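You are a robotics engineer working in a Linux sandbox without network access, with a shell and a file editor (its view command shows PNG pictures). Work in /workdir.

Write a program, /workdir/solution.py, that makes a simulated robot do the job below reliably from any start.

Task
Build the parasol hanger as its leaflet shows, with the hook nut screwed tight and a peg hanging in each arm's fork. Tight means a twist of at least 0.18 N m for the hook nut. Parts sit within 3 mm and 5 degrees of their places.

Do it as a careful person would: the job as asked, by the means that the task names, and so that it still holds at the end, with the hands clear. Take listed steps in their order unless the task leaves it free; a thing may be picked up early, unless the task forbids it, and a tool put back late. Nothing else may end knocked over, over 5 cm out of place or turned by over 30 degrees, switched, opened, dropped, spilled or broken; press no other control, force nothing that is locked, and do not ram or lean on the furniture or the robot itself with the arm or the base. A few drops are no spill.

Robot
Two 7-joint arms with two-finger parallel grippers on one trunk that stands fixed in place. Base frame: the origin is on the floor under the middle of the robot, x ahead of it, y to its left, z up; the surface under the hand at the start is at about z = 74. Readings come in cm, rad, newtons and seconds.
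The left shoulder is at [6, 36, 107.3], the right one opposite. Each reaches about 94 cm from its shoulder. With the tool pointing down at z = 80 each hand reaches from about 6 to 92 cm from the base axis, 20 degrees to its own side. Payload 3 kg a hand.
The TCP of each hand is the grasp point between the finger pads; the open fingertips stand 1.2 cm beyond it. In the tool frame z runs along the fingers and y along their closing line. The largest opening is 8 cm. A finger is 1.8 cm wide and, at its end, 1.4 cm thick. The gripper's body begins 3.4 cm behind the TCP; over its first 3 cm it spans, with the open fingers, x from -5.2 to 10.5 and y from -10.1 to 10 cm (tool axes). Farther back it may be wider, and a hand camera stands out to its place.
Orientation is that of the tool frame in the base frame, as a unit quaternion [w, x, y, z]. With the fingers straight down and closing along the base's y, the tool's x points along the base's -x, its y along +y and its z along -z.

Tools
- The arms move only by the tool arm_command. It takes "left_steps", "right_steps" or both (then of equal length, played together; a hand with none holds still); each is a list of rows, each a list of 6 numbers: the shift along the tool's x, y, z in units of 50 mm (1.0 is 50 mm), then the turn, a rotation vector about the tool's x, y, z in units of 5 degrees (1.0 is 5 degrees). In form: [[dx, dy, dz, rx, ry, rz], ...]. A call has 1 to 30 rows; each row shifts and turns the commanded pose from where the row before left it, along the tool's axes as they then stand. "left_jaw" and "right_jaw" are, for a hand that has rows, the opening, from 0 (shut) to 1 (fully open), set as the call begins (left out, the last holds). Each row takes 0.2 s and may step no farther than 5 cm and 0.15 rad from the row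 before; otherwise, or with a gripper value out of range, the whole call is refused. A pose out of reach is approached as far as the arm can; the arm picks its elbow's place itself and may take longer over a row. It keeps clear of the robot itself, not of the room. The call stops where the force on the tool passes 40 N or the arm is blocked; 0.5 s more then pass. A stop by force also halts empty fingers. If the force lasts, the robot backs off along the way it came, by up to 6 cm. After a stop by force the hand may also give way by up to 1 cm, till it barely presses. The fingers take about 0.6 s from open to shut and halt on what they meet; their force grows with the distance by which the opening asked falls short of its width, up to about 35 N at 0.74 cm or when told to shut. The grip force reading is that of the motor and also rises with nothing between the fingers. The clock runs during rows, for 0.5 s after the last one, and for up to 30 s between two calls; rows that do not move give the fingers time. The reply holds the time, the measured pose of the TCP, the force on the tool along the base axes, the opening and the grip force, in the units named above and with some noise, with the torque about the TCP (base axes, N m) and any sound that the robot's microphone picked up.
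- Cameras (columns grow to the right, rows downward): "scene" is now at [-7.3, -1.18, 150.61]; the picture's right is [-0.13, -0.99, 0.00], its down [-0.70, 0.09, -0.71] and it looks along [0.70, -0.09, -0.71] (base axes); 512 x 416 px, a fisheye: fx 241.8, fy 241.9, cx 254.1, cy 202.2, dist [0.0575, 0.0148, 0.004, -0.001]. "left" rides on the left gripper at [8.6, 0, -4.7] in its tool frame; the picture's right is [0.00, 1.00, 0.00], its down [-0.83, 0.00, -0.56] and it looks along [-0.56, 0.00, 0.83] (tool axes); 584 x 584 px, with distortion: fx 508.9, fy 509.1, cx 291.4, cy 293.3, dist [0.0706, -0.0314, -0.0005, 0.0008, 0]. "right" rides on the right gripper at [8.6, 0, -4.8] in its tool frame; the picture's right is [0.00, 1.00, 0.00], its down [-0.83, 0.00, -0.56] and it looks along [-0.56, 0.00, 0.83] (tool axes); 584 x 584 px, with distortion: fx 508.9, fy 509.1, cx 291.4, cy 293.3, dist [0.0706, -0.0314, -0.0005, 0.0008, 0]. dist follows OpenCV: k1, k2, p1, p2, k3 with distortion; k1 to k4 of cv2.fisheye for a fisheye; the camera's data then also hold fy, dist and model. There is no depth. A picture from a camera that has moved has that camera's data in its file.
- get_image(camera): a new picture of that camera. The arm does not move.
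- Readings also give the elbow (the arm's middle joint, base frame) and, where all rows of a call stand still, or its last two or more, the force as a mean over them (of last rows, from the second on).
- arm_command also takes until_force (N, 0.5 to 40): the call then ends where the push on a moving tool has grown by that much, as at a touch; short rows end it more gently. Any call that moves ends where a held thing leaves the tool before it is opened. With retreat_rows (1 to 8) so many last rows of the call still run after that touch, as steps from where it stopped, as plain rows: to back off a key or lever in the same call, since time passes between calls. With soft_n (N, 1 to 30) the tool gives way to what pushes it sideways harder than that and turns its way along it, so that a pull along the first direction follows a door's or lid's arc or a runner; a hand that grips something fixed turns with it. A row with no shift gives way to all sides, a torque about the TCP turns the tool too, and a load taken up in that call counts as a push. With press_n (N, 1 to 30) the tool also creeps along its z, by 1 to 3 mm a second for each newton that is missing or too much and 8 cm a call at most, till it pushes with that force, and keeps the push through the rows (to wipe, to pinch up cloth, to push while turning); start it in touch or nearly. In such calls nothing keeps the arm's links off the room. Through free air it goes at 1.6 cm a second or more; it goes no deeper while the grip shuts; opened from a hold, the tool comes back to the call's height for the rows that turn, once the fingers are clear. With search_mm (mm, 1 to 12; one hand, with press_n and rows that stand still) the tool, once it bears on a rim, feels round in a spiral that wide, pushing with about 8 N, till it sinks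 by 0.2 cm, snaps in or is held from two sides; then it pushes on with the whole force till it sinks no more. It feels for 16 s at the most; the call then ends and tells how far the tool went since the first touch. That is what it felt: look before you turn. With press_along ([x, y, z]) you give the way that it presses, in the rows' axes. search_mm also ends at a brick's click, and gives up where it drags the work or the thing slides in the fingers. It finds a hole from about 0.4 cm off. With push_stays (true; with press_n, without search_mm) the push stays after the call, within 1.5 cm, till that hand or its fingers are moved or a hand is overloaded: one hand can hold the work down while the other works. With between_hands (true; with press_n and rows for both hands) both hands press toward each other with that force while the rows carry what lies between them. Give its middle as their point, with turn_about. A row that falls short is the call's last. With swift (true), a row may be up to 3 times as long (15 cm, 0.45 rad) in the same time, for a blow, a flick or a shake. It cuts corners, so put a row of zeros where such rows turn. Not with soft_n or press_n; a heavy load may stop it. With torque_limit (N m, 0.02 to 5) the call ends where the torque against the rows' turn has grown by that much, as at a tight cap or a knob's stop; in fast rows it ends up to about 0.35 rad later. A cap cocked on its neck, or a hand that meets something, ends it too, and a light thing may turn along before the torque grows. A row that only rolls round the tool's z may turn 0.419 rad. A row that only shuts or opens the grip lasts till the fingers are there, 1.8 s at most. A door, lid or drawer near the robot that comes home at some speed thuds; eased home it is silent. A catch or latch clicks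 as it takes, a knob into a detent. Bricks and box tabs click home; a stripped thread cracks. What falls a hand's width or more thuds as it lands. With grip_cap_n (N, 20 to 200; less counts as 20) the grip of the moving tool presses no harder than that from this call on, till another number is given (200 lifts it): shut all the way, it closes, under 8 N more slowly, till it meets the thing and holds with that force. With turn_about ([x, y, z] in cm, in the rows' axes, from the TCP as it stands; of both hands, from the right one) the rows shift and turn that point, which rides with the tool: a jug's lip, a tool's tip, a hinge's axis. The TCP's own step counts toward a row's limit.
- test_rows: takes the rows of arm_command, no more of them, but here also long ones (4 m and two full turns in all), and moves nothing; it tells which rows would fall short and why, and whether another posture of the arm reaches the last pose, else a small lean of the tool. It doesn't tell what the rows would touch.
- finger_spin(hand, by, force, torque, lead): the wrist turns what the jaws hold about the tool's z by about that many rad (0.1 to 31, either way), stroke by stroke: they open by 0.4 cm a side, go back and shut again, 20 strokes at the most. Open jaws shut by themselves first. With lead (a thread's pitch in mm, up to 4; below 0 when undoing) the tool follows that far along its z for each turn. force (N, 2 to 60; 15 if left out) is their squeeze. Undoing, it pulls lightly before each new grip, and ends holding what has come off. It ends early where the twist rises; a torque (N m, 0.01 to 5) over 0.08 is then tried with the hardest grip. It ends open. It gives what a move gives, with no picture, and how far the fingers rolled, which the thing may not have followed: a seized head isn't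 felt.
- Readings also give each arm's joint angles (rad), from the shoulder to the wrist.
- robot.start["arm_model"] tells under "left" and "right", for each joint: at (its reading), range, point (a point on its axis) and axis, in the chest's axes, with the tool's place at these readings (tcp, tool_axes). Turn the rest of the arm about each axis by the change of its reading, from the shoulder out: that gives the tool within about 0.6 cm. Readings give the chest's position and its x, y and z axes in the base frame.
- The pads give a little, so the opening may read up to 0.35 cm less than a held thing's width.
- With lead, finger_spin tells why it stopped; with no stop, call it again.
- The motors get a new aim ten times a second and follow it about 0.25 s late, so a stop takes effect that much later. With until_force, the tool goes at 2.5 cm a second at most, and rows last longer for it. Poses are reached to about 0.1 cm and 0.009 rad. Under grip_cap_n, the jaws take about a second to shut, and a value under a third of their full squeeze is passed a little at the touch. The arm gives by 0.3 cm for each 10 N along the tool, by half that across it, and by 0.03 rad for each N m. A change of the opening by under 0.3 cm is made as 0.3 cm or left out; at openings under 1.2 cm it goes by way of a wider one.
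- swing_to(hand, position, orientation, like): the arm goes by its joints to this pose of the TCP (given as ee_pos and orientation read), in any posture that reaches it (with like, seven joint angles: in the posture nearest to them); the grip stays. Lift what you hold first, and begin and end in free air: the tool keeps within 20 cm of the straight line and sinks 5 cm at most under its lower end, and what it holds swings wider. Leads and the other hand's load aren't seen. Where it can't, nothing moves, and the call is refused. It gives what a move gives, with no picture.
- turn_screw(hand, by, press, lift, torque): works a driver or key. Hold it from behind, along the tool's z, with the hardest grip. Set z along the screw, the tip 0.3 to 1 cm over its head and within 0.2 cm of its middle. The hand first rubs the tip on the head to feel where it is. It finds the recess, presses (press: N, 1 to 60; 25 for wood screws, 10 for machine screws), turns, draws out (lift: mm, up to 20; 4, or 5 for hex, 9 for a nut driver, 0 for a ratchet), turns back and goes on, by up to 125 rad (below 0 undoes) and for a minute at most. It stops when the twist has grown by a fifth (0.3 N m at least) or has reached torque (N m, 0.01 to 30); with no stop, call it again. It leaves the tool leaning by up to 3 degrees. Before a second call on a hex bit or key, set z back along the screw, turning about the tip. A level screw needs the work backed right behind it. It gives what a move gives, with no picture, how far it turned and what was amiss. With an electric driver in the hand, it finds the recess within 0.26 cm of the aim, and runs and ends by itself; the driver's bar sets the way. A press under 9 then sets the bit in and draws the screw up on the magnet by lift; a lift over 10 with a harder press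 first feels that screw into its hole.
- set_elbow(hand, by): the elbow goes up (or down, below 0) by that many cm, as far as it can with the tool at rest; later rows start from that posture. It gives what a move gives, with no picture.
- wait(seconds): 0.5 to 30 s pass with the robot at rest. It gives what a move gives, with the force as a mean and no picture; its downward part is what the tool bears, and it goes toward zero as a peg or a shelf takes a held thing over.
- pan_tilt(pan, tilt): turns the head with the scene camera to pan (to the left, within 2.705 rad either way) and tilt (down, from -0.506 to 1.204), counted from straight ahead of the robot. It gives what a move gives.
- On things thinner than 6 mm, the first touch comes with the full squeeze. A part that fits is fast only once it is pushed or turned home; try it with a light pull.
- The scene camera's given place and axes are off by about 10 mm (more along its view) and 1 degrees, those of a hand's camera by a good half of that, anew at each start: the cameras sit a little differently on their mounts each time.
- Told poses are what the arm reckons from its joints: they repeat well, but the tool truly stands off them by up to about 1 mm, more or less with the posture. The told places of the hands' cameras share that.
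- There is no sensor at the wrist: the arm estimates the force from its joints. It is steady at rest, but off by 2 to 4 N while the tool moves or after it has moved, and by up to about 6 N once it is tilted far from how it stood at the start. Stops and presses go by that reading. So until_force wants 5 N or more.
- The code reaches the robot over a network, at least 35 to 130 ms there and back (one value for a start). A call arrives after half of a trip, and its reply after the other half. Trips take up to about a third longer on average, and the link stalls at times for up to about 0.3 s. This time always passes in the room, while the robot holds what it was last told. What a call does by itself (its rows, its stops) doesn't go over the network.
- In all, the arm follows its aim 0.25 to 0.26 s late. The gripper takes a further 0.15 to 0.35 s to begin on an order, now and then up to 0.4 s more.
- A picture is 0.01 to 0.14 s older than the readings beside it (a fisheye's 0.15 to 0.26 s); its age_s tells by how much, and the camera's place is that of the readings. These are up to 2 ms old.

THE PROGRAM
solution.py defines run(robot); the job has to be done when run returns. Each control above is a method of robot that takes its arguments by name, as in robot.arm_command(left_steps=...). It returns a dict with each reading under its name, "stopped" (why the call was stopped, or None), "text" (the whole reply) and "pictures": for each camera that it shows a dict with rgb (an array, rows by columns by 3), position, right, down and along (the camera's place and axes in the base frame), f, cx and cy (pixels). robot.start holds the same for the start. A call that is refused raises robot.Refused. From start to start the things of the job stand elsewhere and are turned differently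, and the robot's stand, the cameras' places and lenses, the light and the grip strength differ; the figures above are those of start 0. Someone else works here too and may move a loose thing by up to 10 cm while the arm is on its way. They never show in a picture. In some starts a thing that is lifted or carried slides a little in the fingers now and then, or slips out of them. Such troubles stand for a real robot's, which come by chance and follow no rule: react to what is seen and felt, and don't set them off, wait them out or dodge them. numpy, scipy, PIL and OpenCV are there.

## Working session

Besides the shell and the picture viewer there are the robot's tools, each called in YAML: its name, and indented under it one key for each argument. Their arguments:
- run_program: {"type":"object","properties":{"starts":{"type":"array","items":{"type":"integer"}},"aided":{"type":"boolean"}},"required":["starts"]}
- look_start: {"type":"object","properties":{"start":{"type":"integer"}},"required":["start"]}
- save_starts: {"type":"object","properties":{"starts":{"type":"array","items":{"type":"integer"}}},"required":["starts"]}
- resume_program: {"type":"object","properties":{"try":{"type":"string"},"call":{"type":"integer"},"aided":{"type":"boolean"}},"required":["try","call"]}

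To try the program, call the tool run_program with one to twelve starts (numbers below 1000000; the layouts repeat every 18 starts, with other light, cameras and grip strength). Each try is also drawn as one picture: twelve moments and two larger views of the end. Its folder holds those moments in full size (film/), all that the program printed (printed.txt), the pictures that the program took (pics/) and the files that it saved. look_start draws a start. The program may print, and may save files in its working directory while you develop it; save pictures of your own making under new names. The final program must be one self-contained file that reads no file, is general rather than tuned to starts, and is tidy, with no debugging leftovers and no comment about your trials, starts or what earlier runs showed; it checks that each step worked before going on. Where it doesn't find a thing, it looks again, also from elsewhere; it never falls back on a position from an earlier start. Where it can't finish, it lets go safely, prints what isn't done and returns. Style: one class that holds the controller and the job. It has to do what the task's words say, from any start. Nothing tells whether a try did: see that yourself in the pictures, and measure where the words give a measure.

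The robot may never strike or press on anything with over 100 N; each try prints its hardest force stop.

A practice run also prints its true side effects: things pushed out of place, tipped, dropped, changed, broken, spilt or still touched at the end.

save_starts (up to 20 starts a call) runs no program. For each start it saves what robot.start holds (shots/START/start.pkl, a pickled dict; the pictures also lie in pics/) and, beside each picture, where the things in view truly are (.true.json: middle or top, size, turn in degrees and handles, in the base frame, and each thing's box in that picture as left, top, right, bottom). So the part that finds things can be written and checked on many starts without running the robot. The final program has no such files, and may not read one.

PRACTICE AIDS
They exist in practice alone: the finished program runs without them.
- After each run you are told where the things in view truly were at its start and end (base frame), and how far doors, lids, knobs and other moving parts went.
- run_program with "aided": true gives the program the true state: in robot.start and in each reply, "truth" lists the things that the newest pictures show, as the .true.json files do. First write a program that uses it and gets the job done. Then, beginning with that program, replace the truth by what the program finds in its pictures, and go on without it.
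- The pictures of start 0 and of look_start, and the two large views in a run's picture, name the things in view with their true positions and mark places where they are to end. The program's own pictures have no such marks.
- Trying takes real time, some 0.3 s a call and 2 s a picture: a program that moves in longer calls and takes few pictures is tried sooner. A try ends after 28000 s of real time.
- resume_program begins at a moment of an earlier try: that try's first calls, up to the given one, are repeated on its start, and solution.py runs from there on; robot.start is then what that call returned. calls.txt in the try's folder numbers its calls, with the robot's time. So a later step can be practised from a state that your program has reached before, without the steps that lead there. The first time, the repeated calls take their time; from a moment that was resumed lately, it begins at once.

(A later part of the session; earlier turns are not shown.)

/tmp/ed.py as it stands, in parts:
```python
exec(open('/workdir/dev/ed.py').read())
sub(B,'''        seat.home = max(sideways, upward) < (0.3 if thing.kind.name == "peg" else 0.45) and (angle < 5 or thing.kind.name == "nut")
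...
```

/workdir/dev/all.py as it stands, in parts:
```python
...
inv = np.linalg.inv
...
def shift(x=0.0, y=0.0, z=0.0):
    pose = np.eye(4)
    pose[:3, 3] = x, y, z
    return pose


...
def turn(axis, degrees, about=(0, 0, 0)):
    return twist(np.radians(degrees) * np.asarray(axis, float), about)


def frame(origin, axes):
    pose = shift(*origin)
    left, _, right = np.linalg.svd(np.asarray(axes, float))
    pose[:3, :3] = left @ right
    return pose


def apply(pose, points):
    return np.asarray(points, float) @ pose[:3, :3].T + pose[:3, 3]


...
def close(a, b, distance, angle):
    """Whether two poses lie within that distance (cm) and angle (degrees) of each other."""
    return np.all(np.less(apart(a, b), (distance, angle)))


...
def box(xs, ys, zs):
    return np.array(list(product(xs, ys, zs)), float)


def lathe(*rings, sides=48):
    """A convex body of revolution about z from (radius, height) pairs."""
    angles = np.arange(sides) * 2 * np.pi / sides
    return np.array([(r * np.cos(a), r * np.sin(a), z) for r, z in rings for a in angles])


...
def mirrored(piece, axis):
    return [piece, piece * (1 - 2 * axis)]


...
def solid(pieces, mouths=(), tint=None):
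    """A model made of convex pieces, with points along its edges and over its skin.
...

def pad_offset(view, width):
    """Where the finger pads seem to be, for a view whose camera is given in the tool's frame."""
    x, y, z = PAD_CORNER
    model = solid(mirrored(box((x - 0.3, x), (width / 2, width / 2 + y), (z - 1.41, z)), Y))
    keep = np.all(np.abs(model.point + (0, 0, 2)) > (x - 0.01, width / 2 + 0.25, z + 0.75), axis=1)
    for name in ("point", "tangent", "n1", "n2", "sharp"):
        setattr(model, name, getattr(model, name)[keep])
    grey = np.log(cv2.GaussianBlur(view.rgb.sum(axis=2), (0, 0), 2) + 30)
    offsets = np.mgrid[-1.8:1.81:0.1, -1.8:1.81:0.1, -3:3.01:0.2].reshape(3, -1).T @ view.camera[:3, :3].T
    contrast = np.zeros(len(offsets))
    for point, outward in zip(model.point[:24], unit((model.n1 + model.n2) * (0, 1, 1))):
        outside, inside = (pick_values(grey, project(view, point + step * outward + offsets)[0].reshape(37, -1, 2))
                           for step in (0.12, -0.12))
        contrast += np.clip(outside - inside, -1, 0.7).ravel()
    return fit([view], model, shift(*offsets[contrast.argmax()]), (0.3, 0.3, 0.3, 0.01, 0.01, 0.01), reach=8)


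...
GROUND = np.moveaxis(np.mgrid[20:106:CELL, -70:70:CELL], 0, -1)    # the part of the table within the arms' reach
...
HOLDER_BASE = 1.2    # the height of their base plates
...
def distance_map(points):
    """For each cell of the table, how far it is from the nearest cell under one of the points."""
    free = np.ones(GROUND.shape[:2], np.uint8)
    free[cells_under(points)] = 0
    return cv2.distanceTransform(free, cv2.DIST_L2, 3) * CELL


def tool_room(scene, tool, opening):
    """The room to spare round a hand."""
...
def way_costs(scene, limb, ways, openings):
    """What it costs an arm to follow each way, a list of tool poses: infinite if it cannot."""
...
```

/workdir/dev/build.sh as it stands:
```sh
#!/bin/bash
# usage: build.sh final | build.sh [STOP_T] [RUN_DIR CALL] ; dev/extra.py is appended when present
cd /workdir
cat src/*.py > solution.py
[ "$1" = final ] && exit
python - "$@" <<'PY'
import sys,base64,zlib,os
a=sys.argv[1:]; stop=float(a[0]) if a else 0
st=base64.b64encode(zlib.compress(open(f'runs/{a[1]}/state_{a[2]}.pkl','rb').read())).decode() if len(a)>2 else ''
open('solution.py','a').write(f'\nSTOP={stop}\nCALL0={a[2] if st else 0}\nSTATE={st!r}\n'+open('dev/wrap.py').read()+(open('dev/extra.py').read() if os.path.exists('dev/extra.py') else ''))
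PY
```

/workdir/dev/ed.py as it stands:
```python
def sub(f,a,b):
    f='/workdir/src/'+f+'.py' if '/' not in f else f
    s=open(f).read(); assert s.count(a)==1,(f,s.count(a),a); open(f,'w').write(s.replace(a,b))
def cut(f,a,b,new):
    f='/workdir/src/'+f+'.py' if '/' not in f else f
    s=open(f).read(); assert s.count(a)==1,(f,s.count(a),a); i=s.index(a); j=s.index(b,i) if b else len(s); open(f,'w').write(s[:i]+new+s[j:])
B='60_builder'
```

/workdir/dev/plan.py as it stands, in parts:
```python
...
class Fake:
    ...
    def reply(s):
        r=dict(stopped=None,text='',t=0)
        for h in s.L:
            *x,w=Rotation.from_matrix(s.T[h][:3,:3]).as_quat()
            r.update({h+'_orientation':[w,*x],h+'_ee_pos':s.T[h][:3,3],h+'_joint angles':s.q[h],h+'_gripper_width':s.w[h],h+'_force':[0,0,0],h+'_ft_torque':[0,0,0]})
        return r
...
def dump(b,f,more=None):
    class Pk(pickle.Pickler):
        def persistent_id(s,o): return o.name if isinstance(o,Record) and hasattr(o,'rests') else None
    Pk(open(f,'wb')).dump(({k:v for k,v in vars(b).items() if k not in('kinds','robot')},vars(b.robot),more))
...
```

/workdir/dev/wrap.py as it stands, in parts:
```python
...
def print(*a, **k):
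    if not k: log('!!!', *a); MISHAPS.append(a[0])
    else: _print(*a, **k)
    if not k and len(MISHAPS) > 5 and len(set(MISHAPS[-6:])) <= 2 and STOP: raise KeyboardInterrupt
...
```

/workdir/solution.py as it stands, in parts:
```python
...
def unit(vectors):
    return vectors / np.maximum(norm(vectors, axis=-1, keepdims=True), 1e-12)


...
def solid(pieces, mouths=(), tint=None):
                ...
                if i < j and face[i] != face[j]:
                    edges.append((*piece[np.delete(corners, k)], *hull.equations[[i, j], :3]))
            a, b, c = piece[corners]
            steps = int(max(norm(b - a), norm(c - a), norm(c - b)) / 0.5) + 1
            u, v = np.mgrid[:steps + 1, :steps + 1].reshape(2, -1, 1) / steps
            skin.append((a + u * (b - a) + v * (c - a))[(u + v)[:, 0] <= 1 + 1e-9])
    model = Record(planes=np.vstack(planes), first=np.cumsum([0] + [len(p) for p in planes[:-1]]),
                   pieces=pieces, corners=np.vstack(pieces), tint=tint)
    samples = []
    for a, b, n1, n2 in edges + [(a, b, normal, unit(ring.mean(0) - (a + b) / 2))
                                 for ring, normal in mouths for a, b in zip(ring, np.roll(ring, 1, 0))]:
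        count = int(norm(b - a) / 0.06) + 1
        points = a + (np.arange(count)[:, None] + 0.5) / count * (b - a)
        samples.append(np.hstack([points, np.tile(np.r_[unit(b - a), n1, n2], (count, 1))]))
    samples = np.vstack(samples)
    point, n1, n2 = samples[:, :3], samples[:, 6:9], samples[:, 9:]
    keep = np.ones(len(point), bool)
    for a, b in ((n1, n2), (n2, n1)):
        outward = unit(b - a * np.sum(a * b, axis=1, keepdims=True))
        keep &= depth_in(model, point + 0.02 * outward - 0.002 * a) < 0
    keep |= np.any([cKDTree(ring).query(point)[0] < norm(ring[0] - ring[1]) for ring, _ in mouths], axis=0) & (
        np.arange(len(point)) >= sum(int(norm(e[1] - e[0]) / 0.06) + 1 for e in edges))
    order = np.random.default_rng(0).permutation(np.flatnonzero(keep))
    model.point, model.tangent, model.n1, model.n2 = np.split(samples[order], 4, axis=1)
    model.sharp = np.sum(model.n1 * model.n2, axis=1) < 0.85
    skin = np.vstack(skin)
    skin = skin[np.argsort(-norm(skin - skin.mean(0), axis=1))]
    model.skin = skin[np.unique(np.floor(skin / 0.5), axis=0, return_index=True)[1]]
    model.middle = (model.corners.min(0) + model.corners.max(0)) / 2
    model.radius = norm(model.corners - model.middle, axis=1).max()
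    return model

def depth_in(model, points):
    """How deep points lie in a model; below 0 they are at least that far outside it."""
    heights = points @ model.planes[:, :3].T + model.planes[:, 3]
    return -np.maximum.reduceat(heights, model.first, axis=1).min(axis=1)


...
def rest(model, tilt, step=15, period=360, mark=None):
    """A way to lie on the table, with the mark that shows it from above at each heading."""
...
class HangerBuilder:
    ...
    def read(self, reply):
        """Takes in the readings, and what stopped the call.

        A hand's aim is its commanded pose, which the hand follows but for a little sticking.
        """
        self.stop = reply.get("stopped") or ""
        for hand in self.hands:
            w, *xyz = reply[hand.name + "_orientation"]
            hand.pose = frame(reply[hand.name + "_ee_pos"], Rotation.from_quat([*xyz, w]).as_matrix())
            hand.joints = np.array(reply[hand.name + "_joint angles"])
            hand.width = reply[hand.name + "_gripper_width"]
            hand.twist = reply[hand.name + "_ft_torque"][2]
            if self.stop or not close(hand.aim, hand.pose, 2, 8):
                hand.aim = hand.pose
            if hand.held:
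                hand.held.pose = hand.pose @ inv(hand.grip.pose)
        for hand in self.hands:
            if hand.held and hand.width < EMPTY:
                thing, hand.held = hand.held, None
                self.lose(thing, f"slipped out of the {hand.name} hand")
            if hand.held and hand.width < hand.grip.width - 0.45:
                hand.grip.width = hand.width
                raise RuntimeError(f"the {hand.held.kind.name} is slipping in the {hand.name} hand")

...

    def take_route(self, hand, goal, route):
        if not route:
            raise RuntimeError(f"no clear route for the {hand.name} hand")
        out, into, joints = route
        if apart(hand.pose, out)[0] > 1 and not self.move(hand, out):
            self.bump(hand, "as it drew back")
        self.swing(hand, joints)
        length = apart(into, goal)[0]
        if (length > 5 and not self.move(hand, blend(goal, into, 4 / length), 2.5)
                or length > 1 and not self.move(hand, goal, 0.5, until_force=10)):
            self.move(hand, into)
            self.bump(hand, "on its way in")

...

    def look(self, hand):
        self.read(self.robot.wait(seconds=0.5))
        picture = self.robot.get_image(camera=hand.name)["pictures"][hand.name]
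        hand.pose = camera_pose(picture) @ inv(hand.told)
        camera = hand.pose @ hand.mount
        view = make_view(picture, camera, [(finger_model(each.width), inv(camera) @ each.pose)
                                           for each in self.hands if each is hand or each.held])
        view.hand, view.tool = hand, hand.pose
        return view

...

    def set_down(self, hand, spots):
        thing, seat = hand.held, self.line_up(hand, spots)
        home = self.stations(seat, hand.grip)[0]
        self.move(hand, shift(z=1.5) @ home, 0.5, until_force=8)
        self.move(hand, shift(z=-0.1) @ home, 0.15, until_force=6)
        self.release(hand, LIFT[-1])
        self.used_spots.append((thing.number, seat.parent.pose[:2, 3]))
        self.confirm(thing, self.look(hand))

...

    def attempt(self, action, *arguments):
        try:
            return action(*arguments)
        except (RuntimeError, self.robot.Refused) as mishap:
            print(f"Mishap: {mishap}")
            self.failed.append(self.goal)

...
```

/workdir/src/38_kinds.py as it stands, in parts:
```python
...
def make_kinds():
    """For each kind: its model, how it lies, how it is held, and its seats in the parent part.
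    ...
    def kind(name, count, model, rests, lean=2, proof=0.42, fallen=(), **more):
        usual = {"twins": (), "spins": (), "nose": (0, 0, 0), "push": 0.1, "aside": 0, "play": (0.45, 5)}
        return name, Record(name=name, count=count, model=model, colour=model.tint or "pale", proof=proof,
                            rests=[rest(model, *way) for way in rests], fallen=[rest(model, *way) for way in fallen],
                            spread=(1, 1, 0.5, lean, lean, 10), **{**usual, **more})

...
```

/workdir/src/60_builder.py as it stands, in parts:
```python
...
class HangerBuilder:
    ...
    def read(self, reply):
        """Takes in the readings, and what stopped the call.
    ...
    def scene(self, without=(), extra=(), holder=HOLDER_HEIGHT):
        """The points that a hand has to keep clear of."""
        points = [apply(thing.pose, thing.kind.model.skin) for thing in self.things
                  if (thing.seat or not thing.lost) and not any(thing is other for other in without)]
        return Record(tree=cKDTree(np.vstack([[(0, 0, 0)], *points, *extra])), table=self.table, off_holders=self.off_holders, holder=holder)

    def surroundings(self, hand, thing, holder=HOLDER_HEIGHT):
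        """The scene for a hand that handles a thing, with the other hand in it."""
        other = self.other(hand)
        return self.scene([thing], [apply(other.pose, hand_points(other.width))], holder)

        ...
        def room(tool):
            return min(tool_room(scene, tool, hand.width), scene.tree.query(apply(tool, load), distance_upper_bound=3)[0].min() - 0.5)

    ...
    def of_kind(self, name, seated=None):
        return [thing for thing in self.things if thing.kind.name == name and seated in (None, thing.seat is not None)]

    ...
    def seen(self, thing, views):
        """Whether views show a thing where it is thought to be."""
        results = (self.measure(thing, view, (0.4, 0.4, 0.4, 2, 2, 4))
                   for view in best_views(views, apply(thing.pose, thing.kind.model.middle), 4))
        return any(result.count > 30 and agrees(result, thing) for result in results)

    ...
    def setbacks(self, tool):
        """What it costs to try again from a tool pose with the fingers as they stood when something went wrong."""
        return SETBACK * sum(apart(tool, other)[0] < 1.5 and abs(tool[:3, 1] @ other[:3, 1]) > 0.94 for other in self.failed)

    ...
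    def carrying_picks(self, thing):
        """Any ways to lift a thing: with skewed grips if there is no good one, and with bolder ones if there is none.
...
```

```bash
cd /workdir; cp -r src dev/src_031pre; grep -n '.\{121,\}' src/*.py | awk -F: '{l=$0; sub(/^[^:]*:[^:]*:/,"",l); print $1":"$2":"length(l)": "l}'
```

```text
src/10_solids.py:27:122:                  lathe((radius - 0.07, -0.125), (radius, 0), (radius, length), (radius - 0.07, length + 0.125), sides=16))
src/20_parts.py:8:126:     wall = [(s * x, x, z) for s in (1, -1) for x, z in ((1.43, 0.84), (1.43, 4.98), (0.92, 4.98), (0.72, 4.78), (0.72, 0.84))]
src/20_parts.py:14:122:                   square((0.7, 13.7), (0.7, 15.95), (0.5, 16.15)), lathe((0.4, 16), (0.4, 18.1), (0.32, 18.2), sides=24)])
src/20_parts.py:20:127:                            for point in ((inner, gap, z), (inner, inner * slant, z), (2.71, gap, z), (2.71, 2.71 * slant, z))])
src/30_vision.py:183:126:     return [shift(*(view.camera[:3, :2] @ offset / scale)) @ guess for offset in shifts[peaks][np.argsort(-score[peaks])[:3]]]
src/30_vision.py:189:121:     return solid(mirrored(np.vstack([box((-1.35, 1.35), (y, y + 1.3), (0.7,)), box((-1.35, 1.35), (y, y + 1.4), (-0.7,)),
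src/30_vision.py:191:128:                  + mirrored(np.vstack([box((-1.35, 1.35), (y, y + 1.4), (-0.7,)), box((-1.35, 1.35), (y, y + 3), (-3.4,))]), Y))
src/35_search.py:57:134:     alike = [pair for pair, thing in zip(others, known) if kind.colour in (thing.kind.colour, "pale") or thing.kind.name == "leaflet"]
src/35_search.py:78:122:             if best[i] > 0.4 * peaks[cell] and all(abs(a - angle) > 14 and best[i] > 0.75 * score for a, score in rivals):
src/35_search.py:79:122:                 guesses.append((way, angle, best[i], shift(*spots[local[i].argmax()], table) @ turn(Z, angle) @ way.pose))
src/35_search.py:104:127:         score = cv2.filter2D(pale, -1, np.float32(sheet / sheet.sum() - border / border.sum()), borderType=cv2.BORDER_CONSTANT)
src/38_kinds.py:21:125:         pose = frame(tips, np.column_stack([np.cross(closing, approach), closing, approach])) @ shift(z=-dip) @ turn(Y, lean)
src/38_kinds.py:22:124:         result.append(Record(pose=pose, entry=pose, width=width, opening=min(width + 1.8, 8), cost=cost + (lean / 20) ** 2))
src/38_kinds.py:31:133:     return Record(point=point, closings=np.vstack([closings, np.negative(closings)]), width=width, depth=depth, gap=gap, short=short,
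src/38_kinds.py:54:141:             for grip in grips(place.point + depth * approach, approach, [line], place.width, (0, 12, 24, 36, 48), place.cost + mismatch / 5):
src/38_kinds.py:56:140:                 sweep = [(grip.entry @ shift(y=side * (span - least) / 2), span) for span in np.linspace(least, opening, 1 + 4 * abs(side))]
src/38_kinds.py:58:133:                 if depth > 0.1 and all(hand_room(apply(inv(tool), skin + place.short * approach), span) > 0 for tool, span in sweep):
src/38_kinds.py:97:130:         kind("nut", 1, nut, [(turn(X, 99.3) @ turn(Z, -8),), (turn(X, 99.3) @ turn(Z, 188),), (upright, 30, 360, nut.pieces[:1])],
src/38_kinds.py:108:128:              twins=[turn(Z, angle) for angle in (45, 90, 135)], parent="arm", nose=(0, 0, 6), push=-0.1, aside=3, play=(0.3, 5),
src/40_limbs.py:34:122:     return np.sum(8 * (near_low ** 2 + near_high ** 2) + swung * joints, axis=-1), 16 * (near_high - near_low) + 2 * swung
src/45_room.py:5:129:                  ((7, -1.7, -7.5), (10.6, 1.7, -3.4)), ((2, -1.3, -10), (8, 1.3, -5.5)), ((-4.2, -4.2, -29), (4.2, 4.2, -10.5))])
src/45_room.py:15:130:     return np.vstack([box(*(np.linspace(low, high, int((high - low) / step) + 2) for low, high in limits.T)) for limits in boxes])
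src/45_room.py:75:123:     gaps = np.minimum(scene.tree.query(centres, distance_upper_bound=12)[0], centres[..., 2] - scene.table - HOLDER_HEIGHT)
src/45_room.py:89:132:         room = np.minimum([tool_room(scene, ways[i, k], openings[i]) for i in open_ways], limb_room(scene, limb, joints[open_ways]))
src/45_room.py:149:125:     """For each cell of the table, how far it is from a holder: a wide patch of edges that are not a lying thing's shadow."""
src/45_room.py:154:127:     away = distance_map(np.vstack([[(0, 0, 0)]] + [skin for skin in skins if skin[:, 2].min() < 0.3 and skin[:, 2].max() < 6]))
src/60_builder.py:46:123:         self.goal, self.failed = np.eye(4), []    # the end of the latest route, and those after which something went wrong
src/60_builder.py:121:123:         The robot finds a way of its own for each call, so the calls are kept short. Rows stand in for one that it refuses.
src/60_builder.py:128:136:                 reply = self.robot.swing_to(hand=hand.name, position=list(tools[-1, :3, 3]), orientation=[w, *xyz], like=list(line[-1]))
src/60_builder.py:142:141:         return Record(tree=cKDTree(np.vstack([[(0, 0, 0)], *points, *extra])), table=self.table, off_holders=self.off_holders, holder=holder)
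src/60_builder.py:152:134:             return min(tool_room(scene, tool, hand.width), scene.tree.query(apply(tool, load), distance_upper_bound=3)[0].min() - 0.5)
src/60_builder.py:156:134:             tools = list(takewhile(lambda tool: room(tool) > least, (shift(*(length * direction)) @ pose for length in EXIT_LENGTHS)))
src/60_builder.py:238:130:                 for view in self.look_down(hand, x + dx, (y + dy) * hand.side - 3, [angle * hand.side + k for k in (0, 45, -45)])]
src/60_builder.py:269:136:                 np.linalg.cholesky(inv(spread + 0.04 ** 2 * np.eye(3))).T @ (apply(view.tool @ mount[view.hand.name], seen) - state[:3])
src/60_builder.py:295:131:             self.put(foot, min((pose @ turn(Z, angle) for angle in (0, 90, 180, 270)), key=lambda twin: apart(twin, foot.pose)[1]))
src/60_builder.py:302:125:                 thing.lost = thing.seat.parent.lost or (thing.lost or name in ("arm", "peg")) and not self.seen(thing, views)
src/60_builder.py:372:124:             return [fit([view], thing.kind.model, guess, (0.3, 0.07, 0.3, 1, 6, 2), others, 18, hand.pose, grip.pose[:3, 3])
src/60_builder.py:377:130:                     for (dx, dz), angle, sign in product(((0, 0), (-0.5, 0.3), (0.5, 0.3)), angles, (1, -1)) if angle or sign > 0]
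src/60_builder.py:381:128:         if expected.count >= 100 and all(result.support < 1.3 * least or result.count < 100 for result in [expected, *results]):
src/60_builder.py:400:129:         return [Record(parent=parent, key=(parent.number, index), offset=offset, aside=kind.aside, cost=0.0, home=False, tries=0,
src/60_builder.py:413:126:         clear *= np.all([GROUND[..., 0] > 23] + [norm(GROUND - hand.rest[:2, 3], axis=2) > 24 for hand in self.hands], axis=0)
src/60_builder.py:432:125:         return SETBACK * sum(apart(tool, other)[0] < 1.5 and abs(tool[:3, 1] @ other[:3, 1]) > 0.94 for other in self.failed)
src/60_builder.py:441:132:         grips = [grip for grip in grips if tool_room(scene, thing.pose @ grip.entry, grip.opening) > 0 and least < scene.tree.query(
src/60_builder.py:444:133:         doubts = [self.setbacks(way[-3]) + 2 * SETBACK * meets_holder(scene, way[0], grip.opening) for grip, way in zip(grips, ways)]
src/60_builder.py:447:130:                  for grip, doubt, cost in zip(grips, doubts, way_costs(scene, hand.limb, ways, [grip.opening for grip in grips]))]
src/60_builder.py:461:127:             picks = self.picks(thing, [Record(**{**vars(grip), "cost": grip.cost + 10}) for grip in grips], holder=HOLDER_BASE)
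src/60_builder.py:469:129:         room = np.min([norm(GROUND - self.of_kind("foot")[0].pose[:2, 3], axis=2) - 15, distance_map(points), floor + 4], axis=0)
src/60_builder.py:481:121:         for point, yaw, roll, lean in product(tops(skin), range(0, 360, 15), (0, -20, 20), (0, -20, 20, 36, 52, 70, 85)):
src/60_builder.py:491:129:                    for tool, cost in zip(tools, costs + way_costs(scene, hand.limb, ways, [0] * len(ways))) if np.isfinite(cost)]
src/60_builder.py:519:136:         gone = [other for other in self.of_kind("peg") if other.kind is thing.kind and norm(other.pose[:2, 3] - pose[:2, 3]) > distance]
src/60_builder.py:527:126:             ways = [[turn(Z, -angle, seat.parent.pose[:3, 3]) @ way[0] for angle in (90, 140, 190, 140, 90, 45, 0, -10)] + way
src/60_builder.py:565:126:         if min(hand_room(apply(inv(taker.grip.pose @ shift(z=-back)), skin), taker.grip.opening) for back in (0, 3, 6)) < 0.7:
src/60_builder.py:573:136:         costs = np.array([0.1 * pose[2, 3] + self.setbacks(pose @ giver.grip.pose) + self.setbacks(pose @ taker.grip.pose @ shift(z=-7))
src/60_builder.py:583:126:         """Measures a thing, which may be in the other hand, from an offset before it, goes in and shuts the fingers on it."""
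src/60_builder.py:599:130:         if not close(planned, goal, 1.5, 10) or tool_room(self.surroundings(hand, thing, HOLDER_BASE), goal, grip.opening) < -0.3:
src/60_builder.py:687:122:         """Puts the held part into one of the seats; where it snags, draws it back and aims a little to the other side."""
src/60_builder.py:836:129:         return any(self.restage(self.carrying_picks(thing)) for gap, thing in sorted(gaps, key=lambda pair: pair[0]) if gap < 10)
```

```bash
cd /workdir; cat > /tmp/tidy1.py <<'EOF'
exec(open('dev/ed.py').read())
# pure line wraps (AST must stay the same)
sub('10_solids','''lathe((radius - 0.07, -0.125), (radius, 0), (radius, length), (radius - 0.07, length + 0.125), sides=16))''',
'''lathe((radius - 0.07, -0.125), (radius, 0), (radius, length), (radius - 0.07, length + 0.125),
                       sides=16))''')
sub('20_parts','''    wall = [(s * x, x, z) for s in (1, -1) for x, z in (''','''    wall = [(s * x, x, z) for s in (1, -1)
            for x, z in (''')
sub('20_parts','''(0.5, 16.15)), lathe((0.4, 16)''','''(0.5, 16.15)),
                  lathe((0.4, 16)''')
sub('20_parts','''(inner, inner * slant, z), (2.71, gap, z)''','''(inner, inner * slant, z),
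                                         (2.71, gap, z)''')
sub('30_vision','''@ guess for offset in shifts''','''@ guess
            for offset in shifts''')
cut('30_vision','''    return solid(mirrored(np.vstack([box((-1.35, 1.35), (y, y + 1.3), (0.7,))''','\n\n\ndef pad_offset','''    return solid(mirrored(np.vstack([box((-1.35, 1.35), (y, y + 1.3), (0.7,)),
                                     box((-1.35, 1.35), (y, y + 1.4), (-0.7,)),
                                     box((-0.9, 0.9), (y, y + 1.3), (1.1,))]), Y)
                 + mirrored(np.vstack([box((-1.35, 1.35), (y, y + 1.4), (-0.7,)),
                                       box((-1.35, 1.35), (y, y + 3), (-3.4,))]), Y))''')
sub('35_search','''zip(others, known) if kind.colour''','''zip(others, known)
             if kind.colour''')
sub('35_search','''all(abs(a - angle) > 14 and best[i] > 0.75 * score for a, score in rivals):''','''all(abs(a - angle) > 14 and best[i] > 0.75 * score
                                                   for a, score in rivals):''')
sub('35_search','''guesses.append((way, angle, best[i], shift(''','''guesses.append((way, angle, best[i],
                                shift(''')
sub('35_search','''border / border.sum()), borderType''','''border / border.sum()),
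                             borderType''')
sub('38_kinds','''        pose = frame(tips, np.column_stack([np.cross(closing, approach), closing, approach])) @ shift(z=-dip) @ turn(Y, lean)''',
'''        pose = (frame(tips, np.column_stack([np.cross(closing, approach), closing, approach]))
                @ shift(z=-dip) @ turn(Y, lean))''')
sub('38_kinds','''opening=min(width + 1.8, 8), cost=cost''','''opening=min(width + 1.8, 8),
                             cost=cost''')
sub('38_kinds','''width=width, depth=depth, gap=gap, short=short,
                  cost=cost)''','''width=width, depth=depth,
                  gap=gap, short=short, cost=cost)''')
sub('38_kinds','''(0, 12, 24, 36, 48), place.cost''','''(0, 12, 24, 36, 48),
                              place.cost''')
sub('38_kinds','''/ 2), span) for span in''','''/ 2), span)
                         for span in''')
sub('38_kinds','''span) > 0 for tool, span in sweep):''','''span) > 0
                                       for tool, span in sweep):''')
sub('38_kinds','''turn(Z, 188),), (upright, 30, 360, nut.pieces[:1])],
             6, 0.33, grips''','''turn(Z, 188),),
                             (upright, 30, 360, nut.pieces[:1])], 6, 0.33,
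             grips''')
sub('38_kinds','''parent="arm", nose=(0, 0, 6), push=-0.1, aside=3, play=(0.3, 5),
''','''parent="arm",
             nose=(0, 0, 6), push=-0.1, aside=3, play=(0.3, 5),
''')
sub('40_limbs','''    return np.sum(8 * (near_low ** 2 + near_high ** 2) + swung * joints, axis=-1), 16 * (near_high - near_low) + 2 * swung''',
'''    return (np.sum(8 * (near_low ** 2 + near_high ** 2) + swung * joints, axis=-1),
            16 * (near_high - near_low) + 2 * swung)''')
sub('45_room','''(8, 1.3, -5.5)), ((-4.2''','''(8, 1.3, -5.5)),
                 ((-4.2''')
sub('45_room','''for low, high in limits.T)) for limits''','''for low, high in limits.T))
                      for limits''')
sub('45_room','''distance_upper_bound=12)[0], centres''','''distance_upper_bound=12)[0],
                      centres''')
sub('45_room','''for i in open_ways], limb_room''','''for i in open_ways],
                          limb_room''')
sub('45_room','''[[(0, 0, 0)]] + [skin for skin''','''[[(0, 0, 0)]]
                                  + [skin for skin''')
sub(B,'''position=list(tools[-1, :3, 3]), orientation=[w, *xyz], like''','''position=list(tools[-1, :3, 3]), orientation=[w, *xyz],
                                            like''')
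sub(B,'''table=self.table, off_holders=self.off_holders''','''table=self.table,
                      off_holders=self.off_holders''')
sub(B,'''return min(tool_room(scene, tool, hand.width), scene''','''return min(tool_room(scene, tool, hand.width),
                       scene''')
sub(B,'''room(tool) > least, (shift''','''room(tool) > least,
                                   (shift''')
sub(B,'''hand.side - 3, [angle''','''hand.side - 3,
                                           [angle''')
sub(B,'''np.eye(3))).T @ (apply(view.tool''','''np.eye(3))).T
                @ (apply(view.tool''')
sub(B,'''(0, 90, 180, 270)), key=lambda twin''','''(0, 90, 180, 270)),
                               key=lambda twin''')
sub(B,'''thing.lost = thing.seat.parent.lost or (thing.lost or name in ("arm", "peg")) and not self.seen(thing, views)''',
'''thing.lost = (thing.seat.parent.lost
                              or (thing.lost or name in ("arm", "peg")) and not self.seen(thing, views))''')
sub(B,'''others, 18, hand.pose, grip.pose[:3, 3])
                    for guess in guesses]''','''others, 18, hand.pose,
                        grip.pose[:3, 3]) for guess in guesses]''')
sub(B,'''angles, (1, -1)) if angle''','''angles, (1, -1))
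                    if angle''')
sub(B,'''result.count < 100 for result in [expected''','''result.count < 100
                                         for result in [expected''')
sub(B,'''aside=kind.aside, cost=0.0, home=False, tries=0,
                       way=''','''aside=kind.aside, cost=0.0,
                       home=False, tries=0, way=''')
sub(B,'''[GROUND[..., 0] > 23] + [norm''','''[GROUND[..., 0] > 23]
                        + [norm''')
sub(B,'''> 0.94 for other in self.failed''','''> 0.94
                             for other in self.failed''')
sub(B,'''grip.opening) > 0 and least < scene.tree.query(
            apply(thing.pose @ grip.entry @ inv(grip.pose), skin), distance_upper_bound=1)[0].min()]''','''grip.opening) > 0
                 and least < scene.tree.query(apply(thing.pose @ grip.entry @ inv(grip.pose), skin),
                                              distance_upper_bound=1)[0].min()]''')
sub(B,'''way[0], grip.opening) for grip, way''','''way[0], grip.opening)
                  for grip, way''')
sub(B,'''zip(grips, doubts, way_costs(''','''zip(grips, doubts,
                                              way_costs(''')
sub(B,'''for grip in grips], holder=HOLDER_BASE)''','''for grip in grips],
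                               holder=HOLDER_BASE)''')
sub(B,'''axis=2) - 15, distance_map(points)''','''axis=2) - 15,
                       distance_map(points)''')
sub(B,'''(0, -20, 20), (0, -20, 20, 36''','''(0, -20, 20),
                                             (0, -20, 20, 36''')
sub(B,'''[0] * len(ways))) if np.isfinite(cost)]''','''[0] * len(ways)))
                   if np.isfinite(cost)]''')
sub(B,'''self.of_kind("peg") if other.kind is''','''self.of_kind("peg")
                if other.kind is''')
sub(B,'''@ way[0] for angle in (90, 140, 190, 140, 90, 45, 0, -10)] + way
''','''@ way[0]
                     for angle in (90, 140, 190, 140, 90, 45, 0, -10)] + way
''')
sub(B,'''taker.grip.opening) for back in (0, 3, 6))''','''taker.grip.opening)
               for back in (0, 3, 6))''')
sub(B,'''giver.grip.pose) + self.setbacks(pose @ taker.grip.pose @ shift(z=-7))
                          for pose in poses])''','''giver.grip.pose)
                          + self.setbacks(pose @ taker.grip.pose @ shift(z=-7)) for pose in poses])''')
sub(B,'''        if not close(planned, goal, 1.5, 10) or tool_room(self.surroundings(hand, thing, HOLDER_BASE), goal, grip.opening) < -0.3:''',
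'''        if (not close(planned, goal, 1.5, 10)
                or tool_room(self.surroundings(hand, thing, HOLDER_BASE), goal, grip.opening) < -0.3):''')
sub(B,'''self.carrying_picks(thing)) for gap, thing''','''self.carrying_picks(thing))
                   for gap, thing''')
EOF
python /tmp/tidy1.py && python - <<'EOF'
import ast,glob
a=''.join(open(f).read() for f in sorted(glob.glob('/workdir/dev/src_031pre/*.py')))
b=''.join(open(f).read() for f in sorted(glob.glob('/workdir/src/*.py')))
print(ast.dump(ast.parse(a))==ast.dump(ast.parse(b)))
EOF
grep -n '.\{121,\}' src/*.py
```

```text
True
src/45_room.py:153:    """For each cell of the table, how far it is from a holder: a wide patch of edges that are not a lying thing's shadow."""
src/60_builder.py:46:        self.goal, self.failed = np.eye(4), []    # the end of the latest route, and those after which something went wrong
src/60_builder.py:121:        The robot finds a way of its own for each call, so the calls are kept short. Rows stand in for one that it refuses.
src/60_builder.py:605:        """Measures a thing, which may be in the other hand, from an offset before it, goes in and shuts the fingers on it."""
src/60_builder.py:710:        """Puts the held part into one of the seats; where it snags, draws it back and aims a little to the other side."""
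```

```bash
cd /workdir; cat > /tmp/tidy2.py <<'EOF'
exec(open('dev/ed.py').read())
sub('45_room','''    """For each cell of the table, how far it is from a holder: a wide patch of edges that are not a lying thing's shadow."""''',
'''    """For each cell of the table, how far it is from a holder: a wide patch of edges that no lying thing explains."""''')
sub(B,'''        self.goal, self.failed = np.eye(4), []    # the end of the latest route, and those after which something went wrong
''','''        self.goal = np.eye(4)    # the end of the latest route
        self.failed = []    # the ends of the routes after which something went wrong
''')
sub(B,'''        The robot finds a way of its own for each call, so the calls are kept short. Rows stand in for one that it refuses.
''','''        The robot finds a way of its own for each call, so the calls are kept short. Rows stand in for
        a call that it refuses.
''')
sub(B,'''"""Measures a thing, which may be in the other hand, from an offset before it, goes in and shuts the fingers on it."""''',
'''"""Measures a thing, which may be in the other hand, from an offset before it, goes in and takes hold."""''')
sub(B,'''"""Puts the held part into one of the seats; where it snags, draws it back and aims a little to the other side."""''',
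'''"""Puts the held part into one of the seats; where it snags, draws it back and aims a little the other way."""''')
sub(B,'''            hand.twist = reply[hand.name + "_ft_torque"][2]
''','')
sub(B,'''    def take_route(self, hand, goal, route):
''','''    def take_route(self, hand, goal, route):
        """Follows a route, the last of it slowly and with a stop at any touch."""
''')
sub(B,'''    def look(self, hand):
''','''    def look(self, hand):
        """A view from a hand's camera, taken once the arm is at rest."""
''')
sub(B,'''    def set_down(self, hand, spots):
''','''    def set_down(self, hand, spots):
        """Lowers the held thing onto one of the spots, lets go of it and checks that it stays."""
''')
sub(B,'''    def attempt(self, action, *arguments):
        try:
            return action(*arguments)
        except (RuntimeError, self.robot.Refused) as mishap:''','''    def attempt(self, action, *arguments):
        """Returns what an action returns; a mishap is reported and noted, so that the next plan differs."""
        try:
            return action(*arguments)
        except (RuntimeError, ValueError, self.robot.Refused) as mishap:''')
sub(B,'''        for hand in self.hands:
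            if hand.held:
                self.attempt(self.put_aside, hand)
            self.attempt(self.park, hand)
''','''        for hand in 3 * self.hands:
            if hand.held:
                self.attempt(self.put_aside, hand)
            self.attempt(self.park, hand)
''')
sub('10_solids','''    samples = []
    for a, b, n1, n2 in edges + [(a, b, normal, unit(ring.mean(0) - (a + b) / 2))
                                 for ring, normal in mouths for a, b in zip(ring, np.roll(ring, 1, 0))]:
''','''    lips = [(a, b, normal, unit(ring.mean(0) - (a + b) / 2))
            for ring, normal in mouths for a, b in zip(ring, np.roll(ring, 1, 0))]
    samples = []
    for a, b, n1, n2 in edges + lips:
''')
sub('10_solids','''    samples = np.vstack(samples)
''','''    on_lip = np.repeat(np.arange(len(samples)) >= len(edges), [len(rows) for rows in samples])
    samples = np.vstack(samples)
''')
sub('10_solids','''    keep = np.ones(len(point), bool)
    for a, b in ((n1, n2), (n2, n1)):''','''    exposed = np.ones(len(point), bool)
    for a, b in ((n1, n2), (n2, n1)):''')
cut('10_solids','''        keep &= depth_in(model, point''','''    model.point, model.tangent''','''        exposed &= depth_in(model, point + 0.02 * outward - 0.002 * a) < 0
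    order = np.random.default_rng(0).permutation(np.flatnonzero(exposed | on_lip))
''')
s=open('src/38_kinds.py').read()
open('src/38_kinds.py','w').write(s.rstrip('\n')+'\n\n\n')
EOF
python /tmp/tidy2.py; dev/build.sh final; cat dev/src_031pre/*.py > /tmp/old_sol.py; export OMP_NUM_THREADS=1 OPENBLAS_NUM_THREADS=1; python - <<'EOF'
import sys; sys.path[:0]=['/workdir','/tmp']
import solution as a, old_sol as b, numpy as np
ka,kb=a.make_kinds(),b.make_kinds()
for n in ka:
    print(n, all(np.array_equal(getattr(ka[n].model,f),getattr(kb[n].model,f)) for f in ('point','tangent','n1','n2','skin','sharp')))
EOF
grep -c '.\{121,\}' solution.py; wc solution.py; python - <<'EOF'
import re
s=open('/workdir/solution.py').read()
for m in re.finditer(r'\n*# -{20,} .*\n',s): print(repr(m.group(0)[:6]),m.group(0).strip()[-30:])
EOF
```

```text
leaflet True
foot True
arm True
nut True
peg True
disc True
hub True
post True
0
  1896  12122 101961 solution.py
'\n\n\n# -' --------------------- geometry
'\n\n\n# -' ----------------- solid models
'\n\n\n# -' -------------------- the parts
'\n\n\n# -' --------------------- pictures
'\n\n\n# -' -- finding things on the table
'\n\n\n# -' is known of each kind of thing
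'\n\n\n# -' ------------- the robot's arms
'\n\n\n# -' ---------------- keeping clear
'\n\n\n# -' --- the controller and the job
'# ----' ----------------------- moving
'# ----' ----------------------- seeing
'# ----' --------------------- planning
'# ----' --------------------- handling
'# ----' ---------------------- the job
```

```bash
cd /workdir; python - <<'EOF'
exec(open('dev/ed.py').read())
sub(B,'''        for hand in 3 * self.hands:
''','''        for _, hand in product(range(3), self.hands):
''')
EOF
dev/build.sh final; cp -r src dev/src_031; python -c "import solution"; md5sum solution.py; tail -25 solution.py
```

```text
4687cbfd2a2b799073078506565fffa8  solution.py
        """Returns what an action returns; a mishap is reported and noted, so that the next plan differs."""
        try:
            return action(*arguments)
        except (RuntimeError, ValueError, self.robot.Refused) as mishap:
            print(f"Mishap: {mishap}")
            self.failed.append(self.goal)

    def build(self):
        """Works until the hanger is built or no headway is made, and leaves the hands empty and clear."""
        most, idle = 0, 0
        while idle < PATIENCE and not self.attempt(self.work):
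            seated = sum(thing.seat is not None for thing in self.things)
            most, idle = max(most, seated), 0 if seated > most else idle + 1
        for _, hand in product(range(3), self.hands):
            if hand.held:
                self.attempt(self.put_aside, hand)
            self.attempt(self.park, hand)
        for name in STEPS:
            home = sum(thing.seat.home and not thing.lost for thing in self.of_kind(name, True))
            if home < self.kinds[name].count:
                print(f"Not done: {home} of {self.kinds[name].count} of the part '{name}' known to be home")


def run(robot):
    HangerBuilder(robot).build()
```

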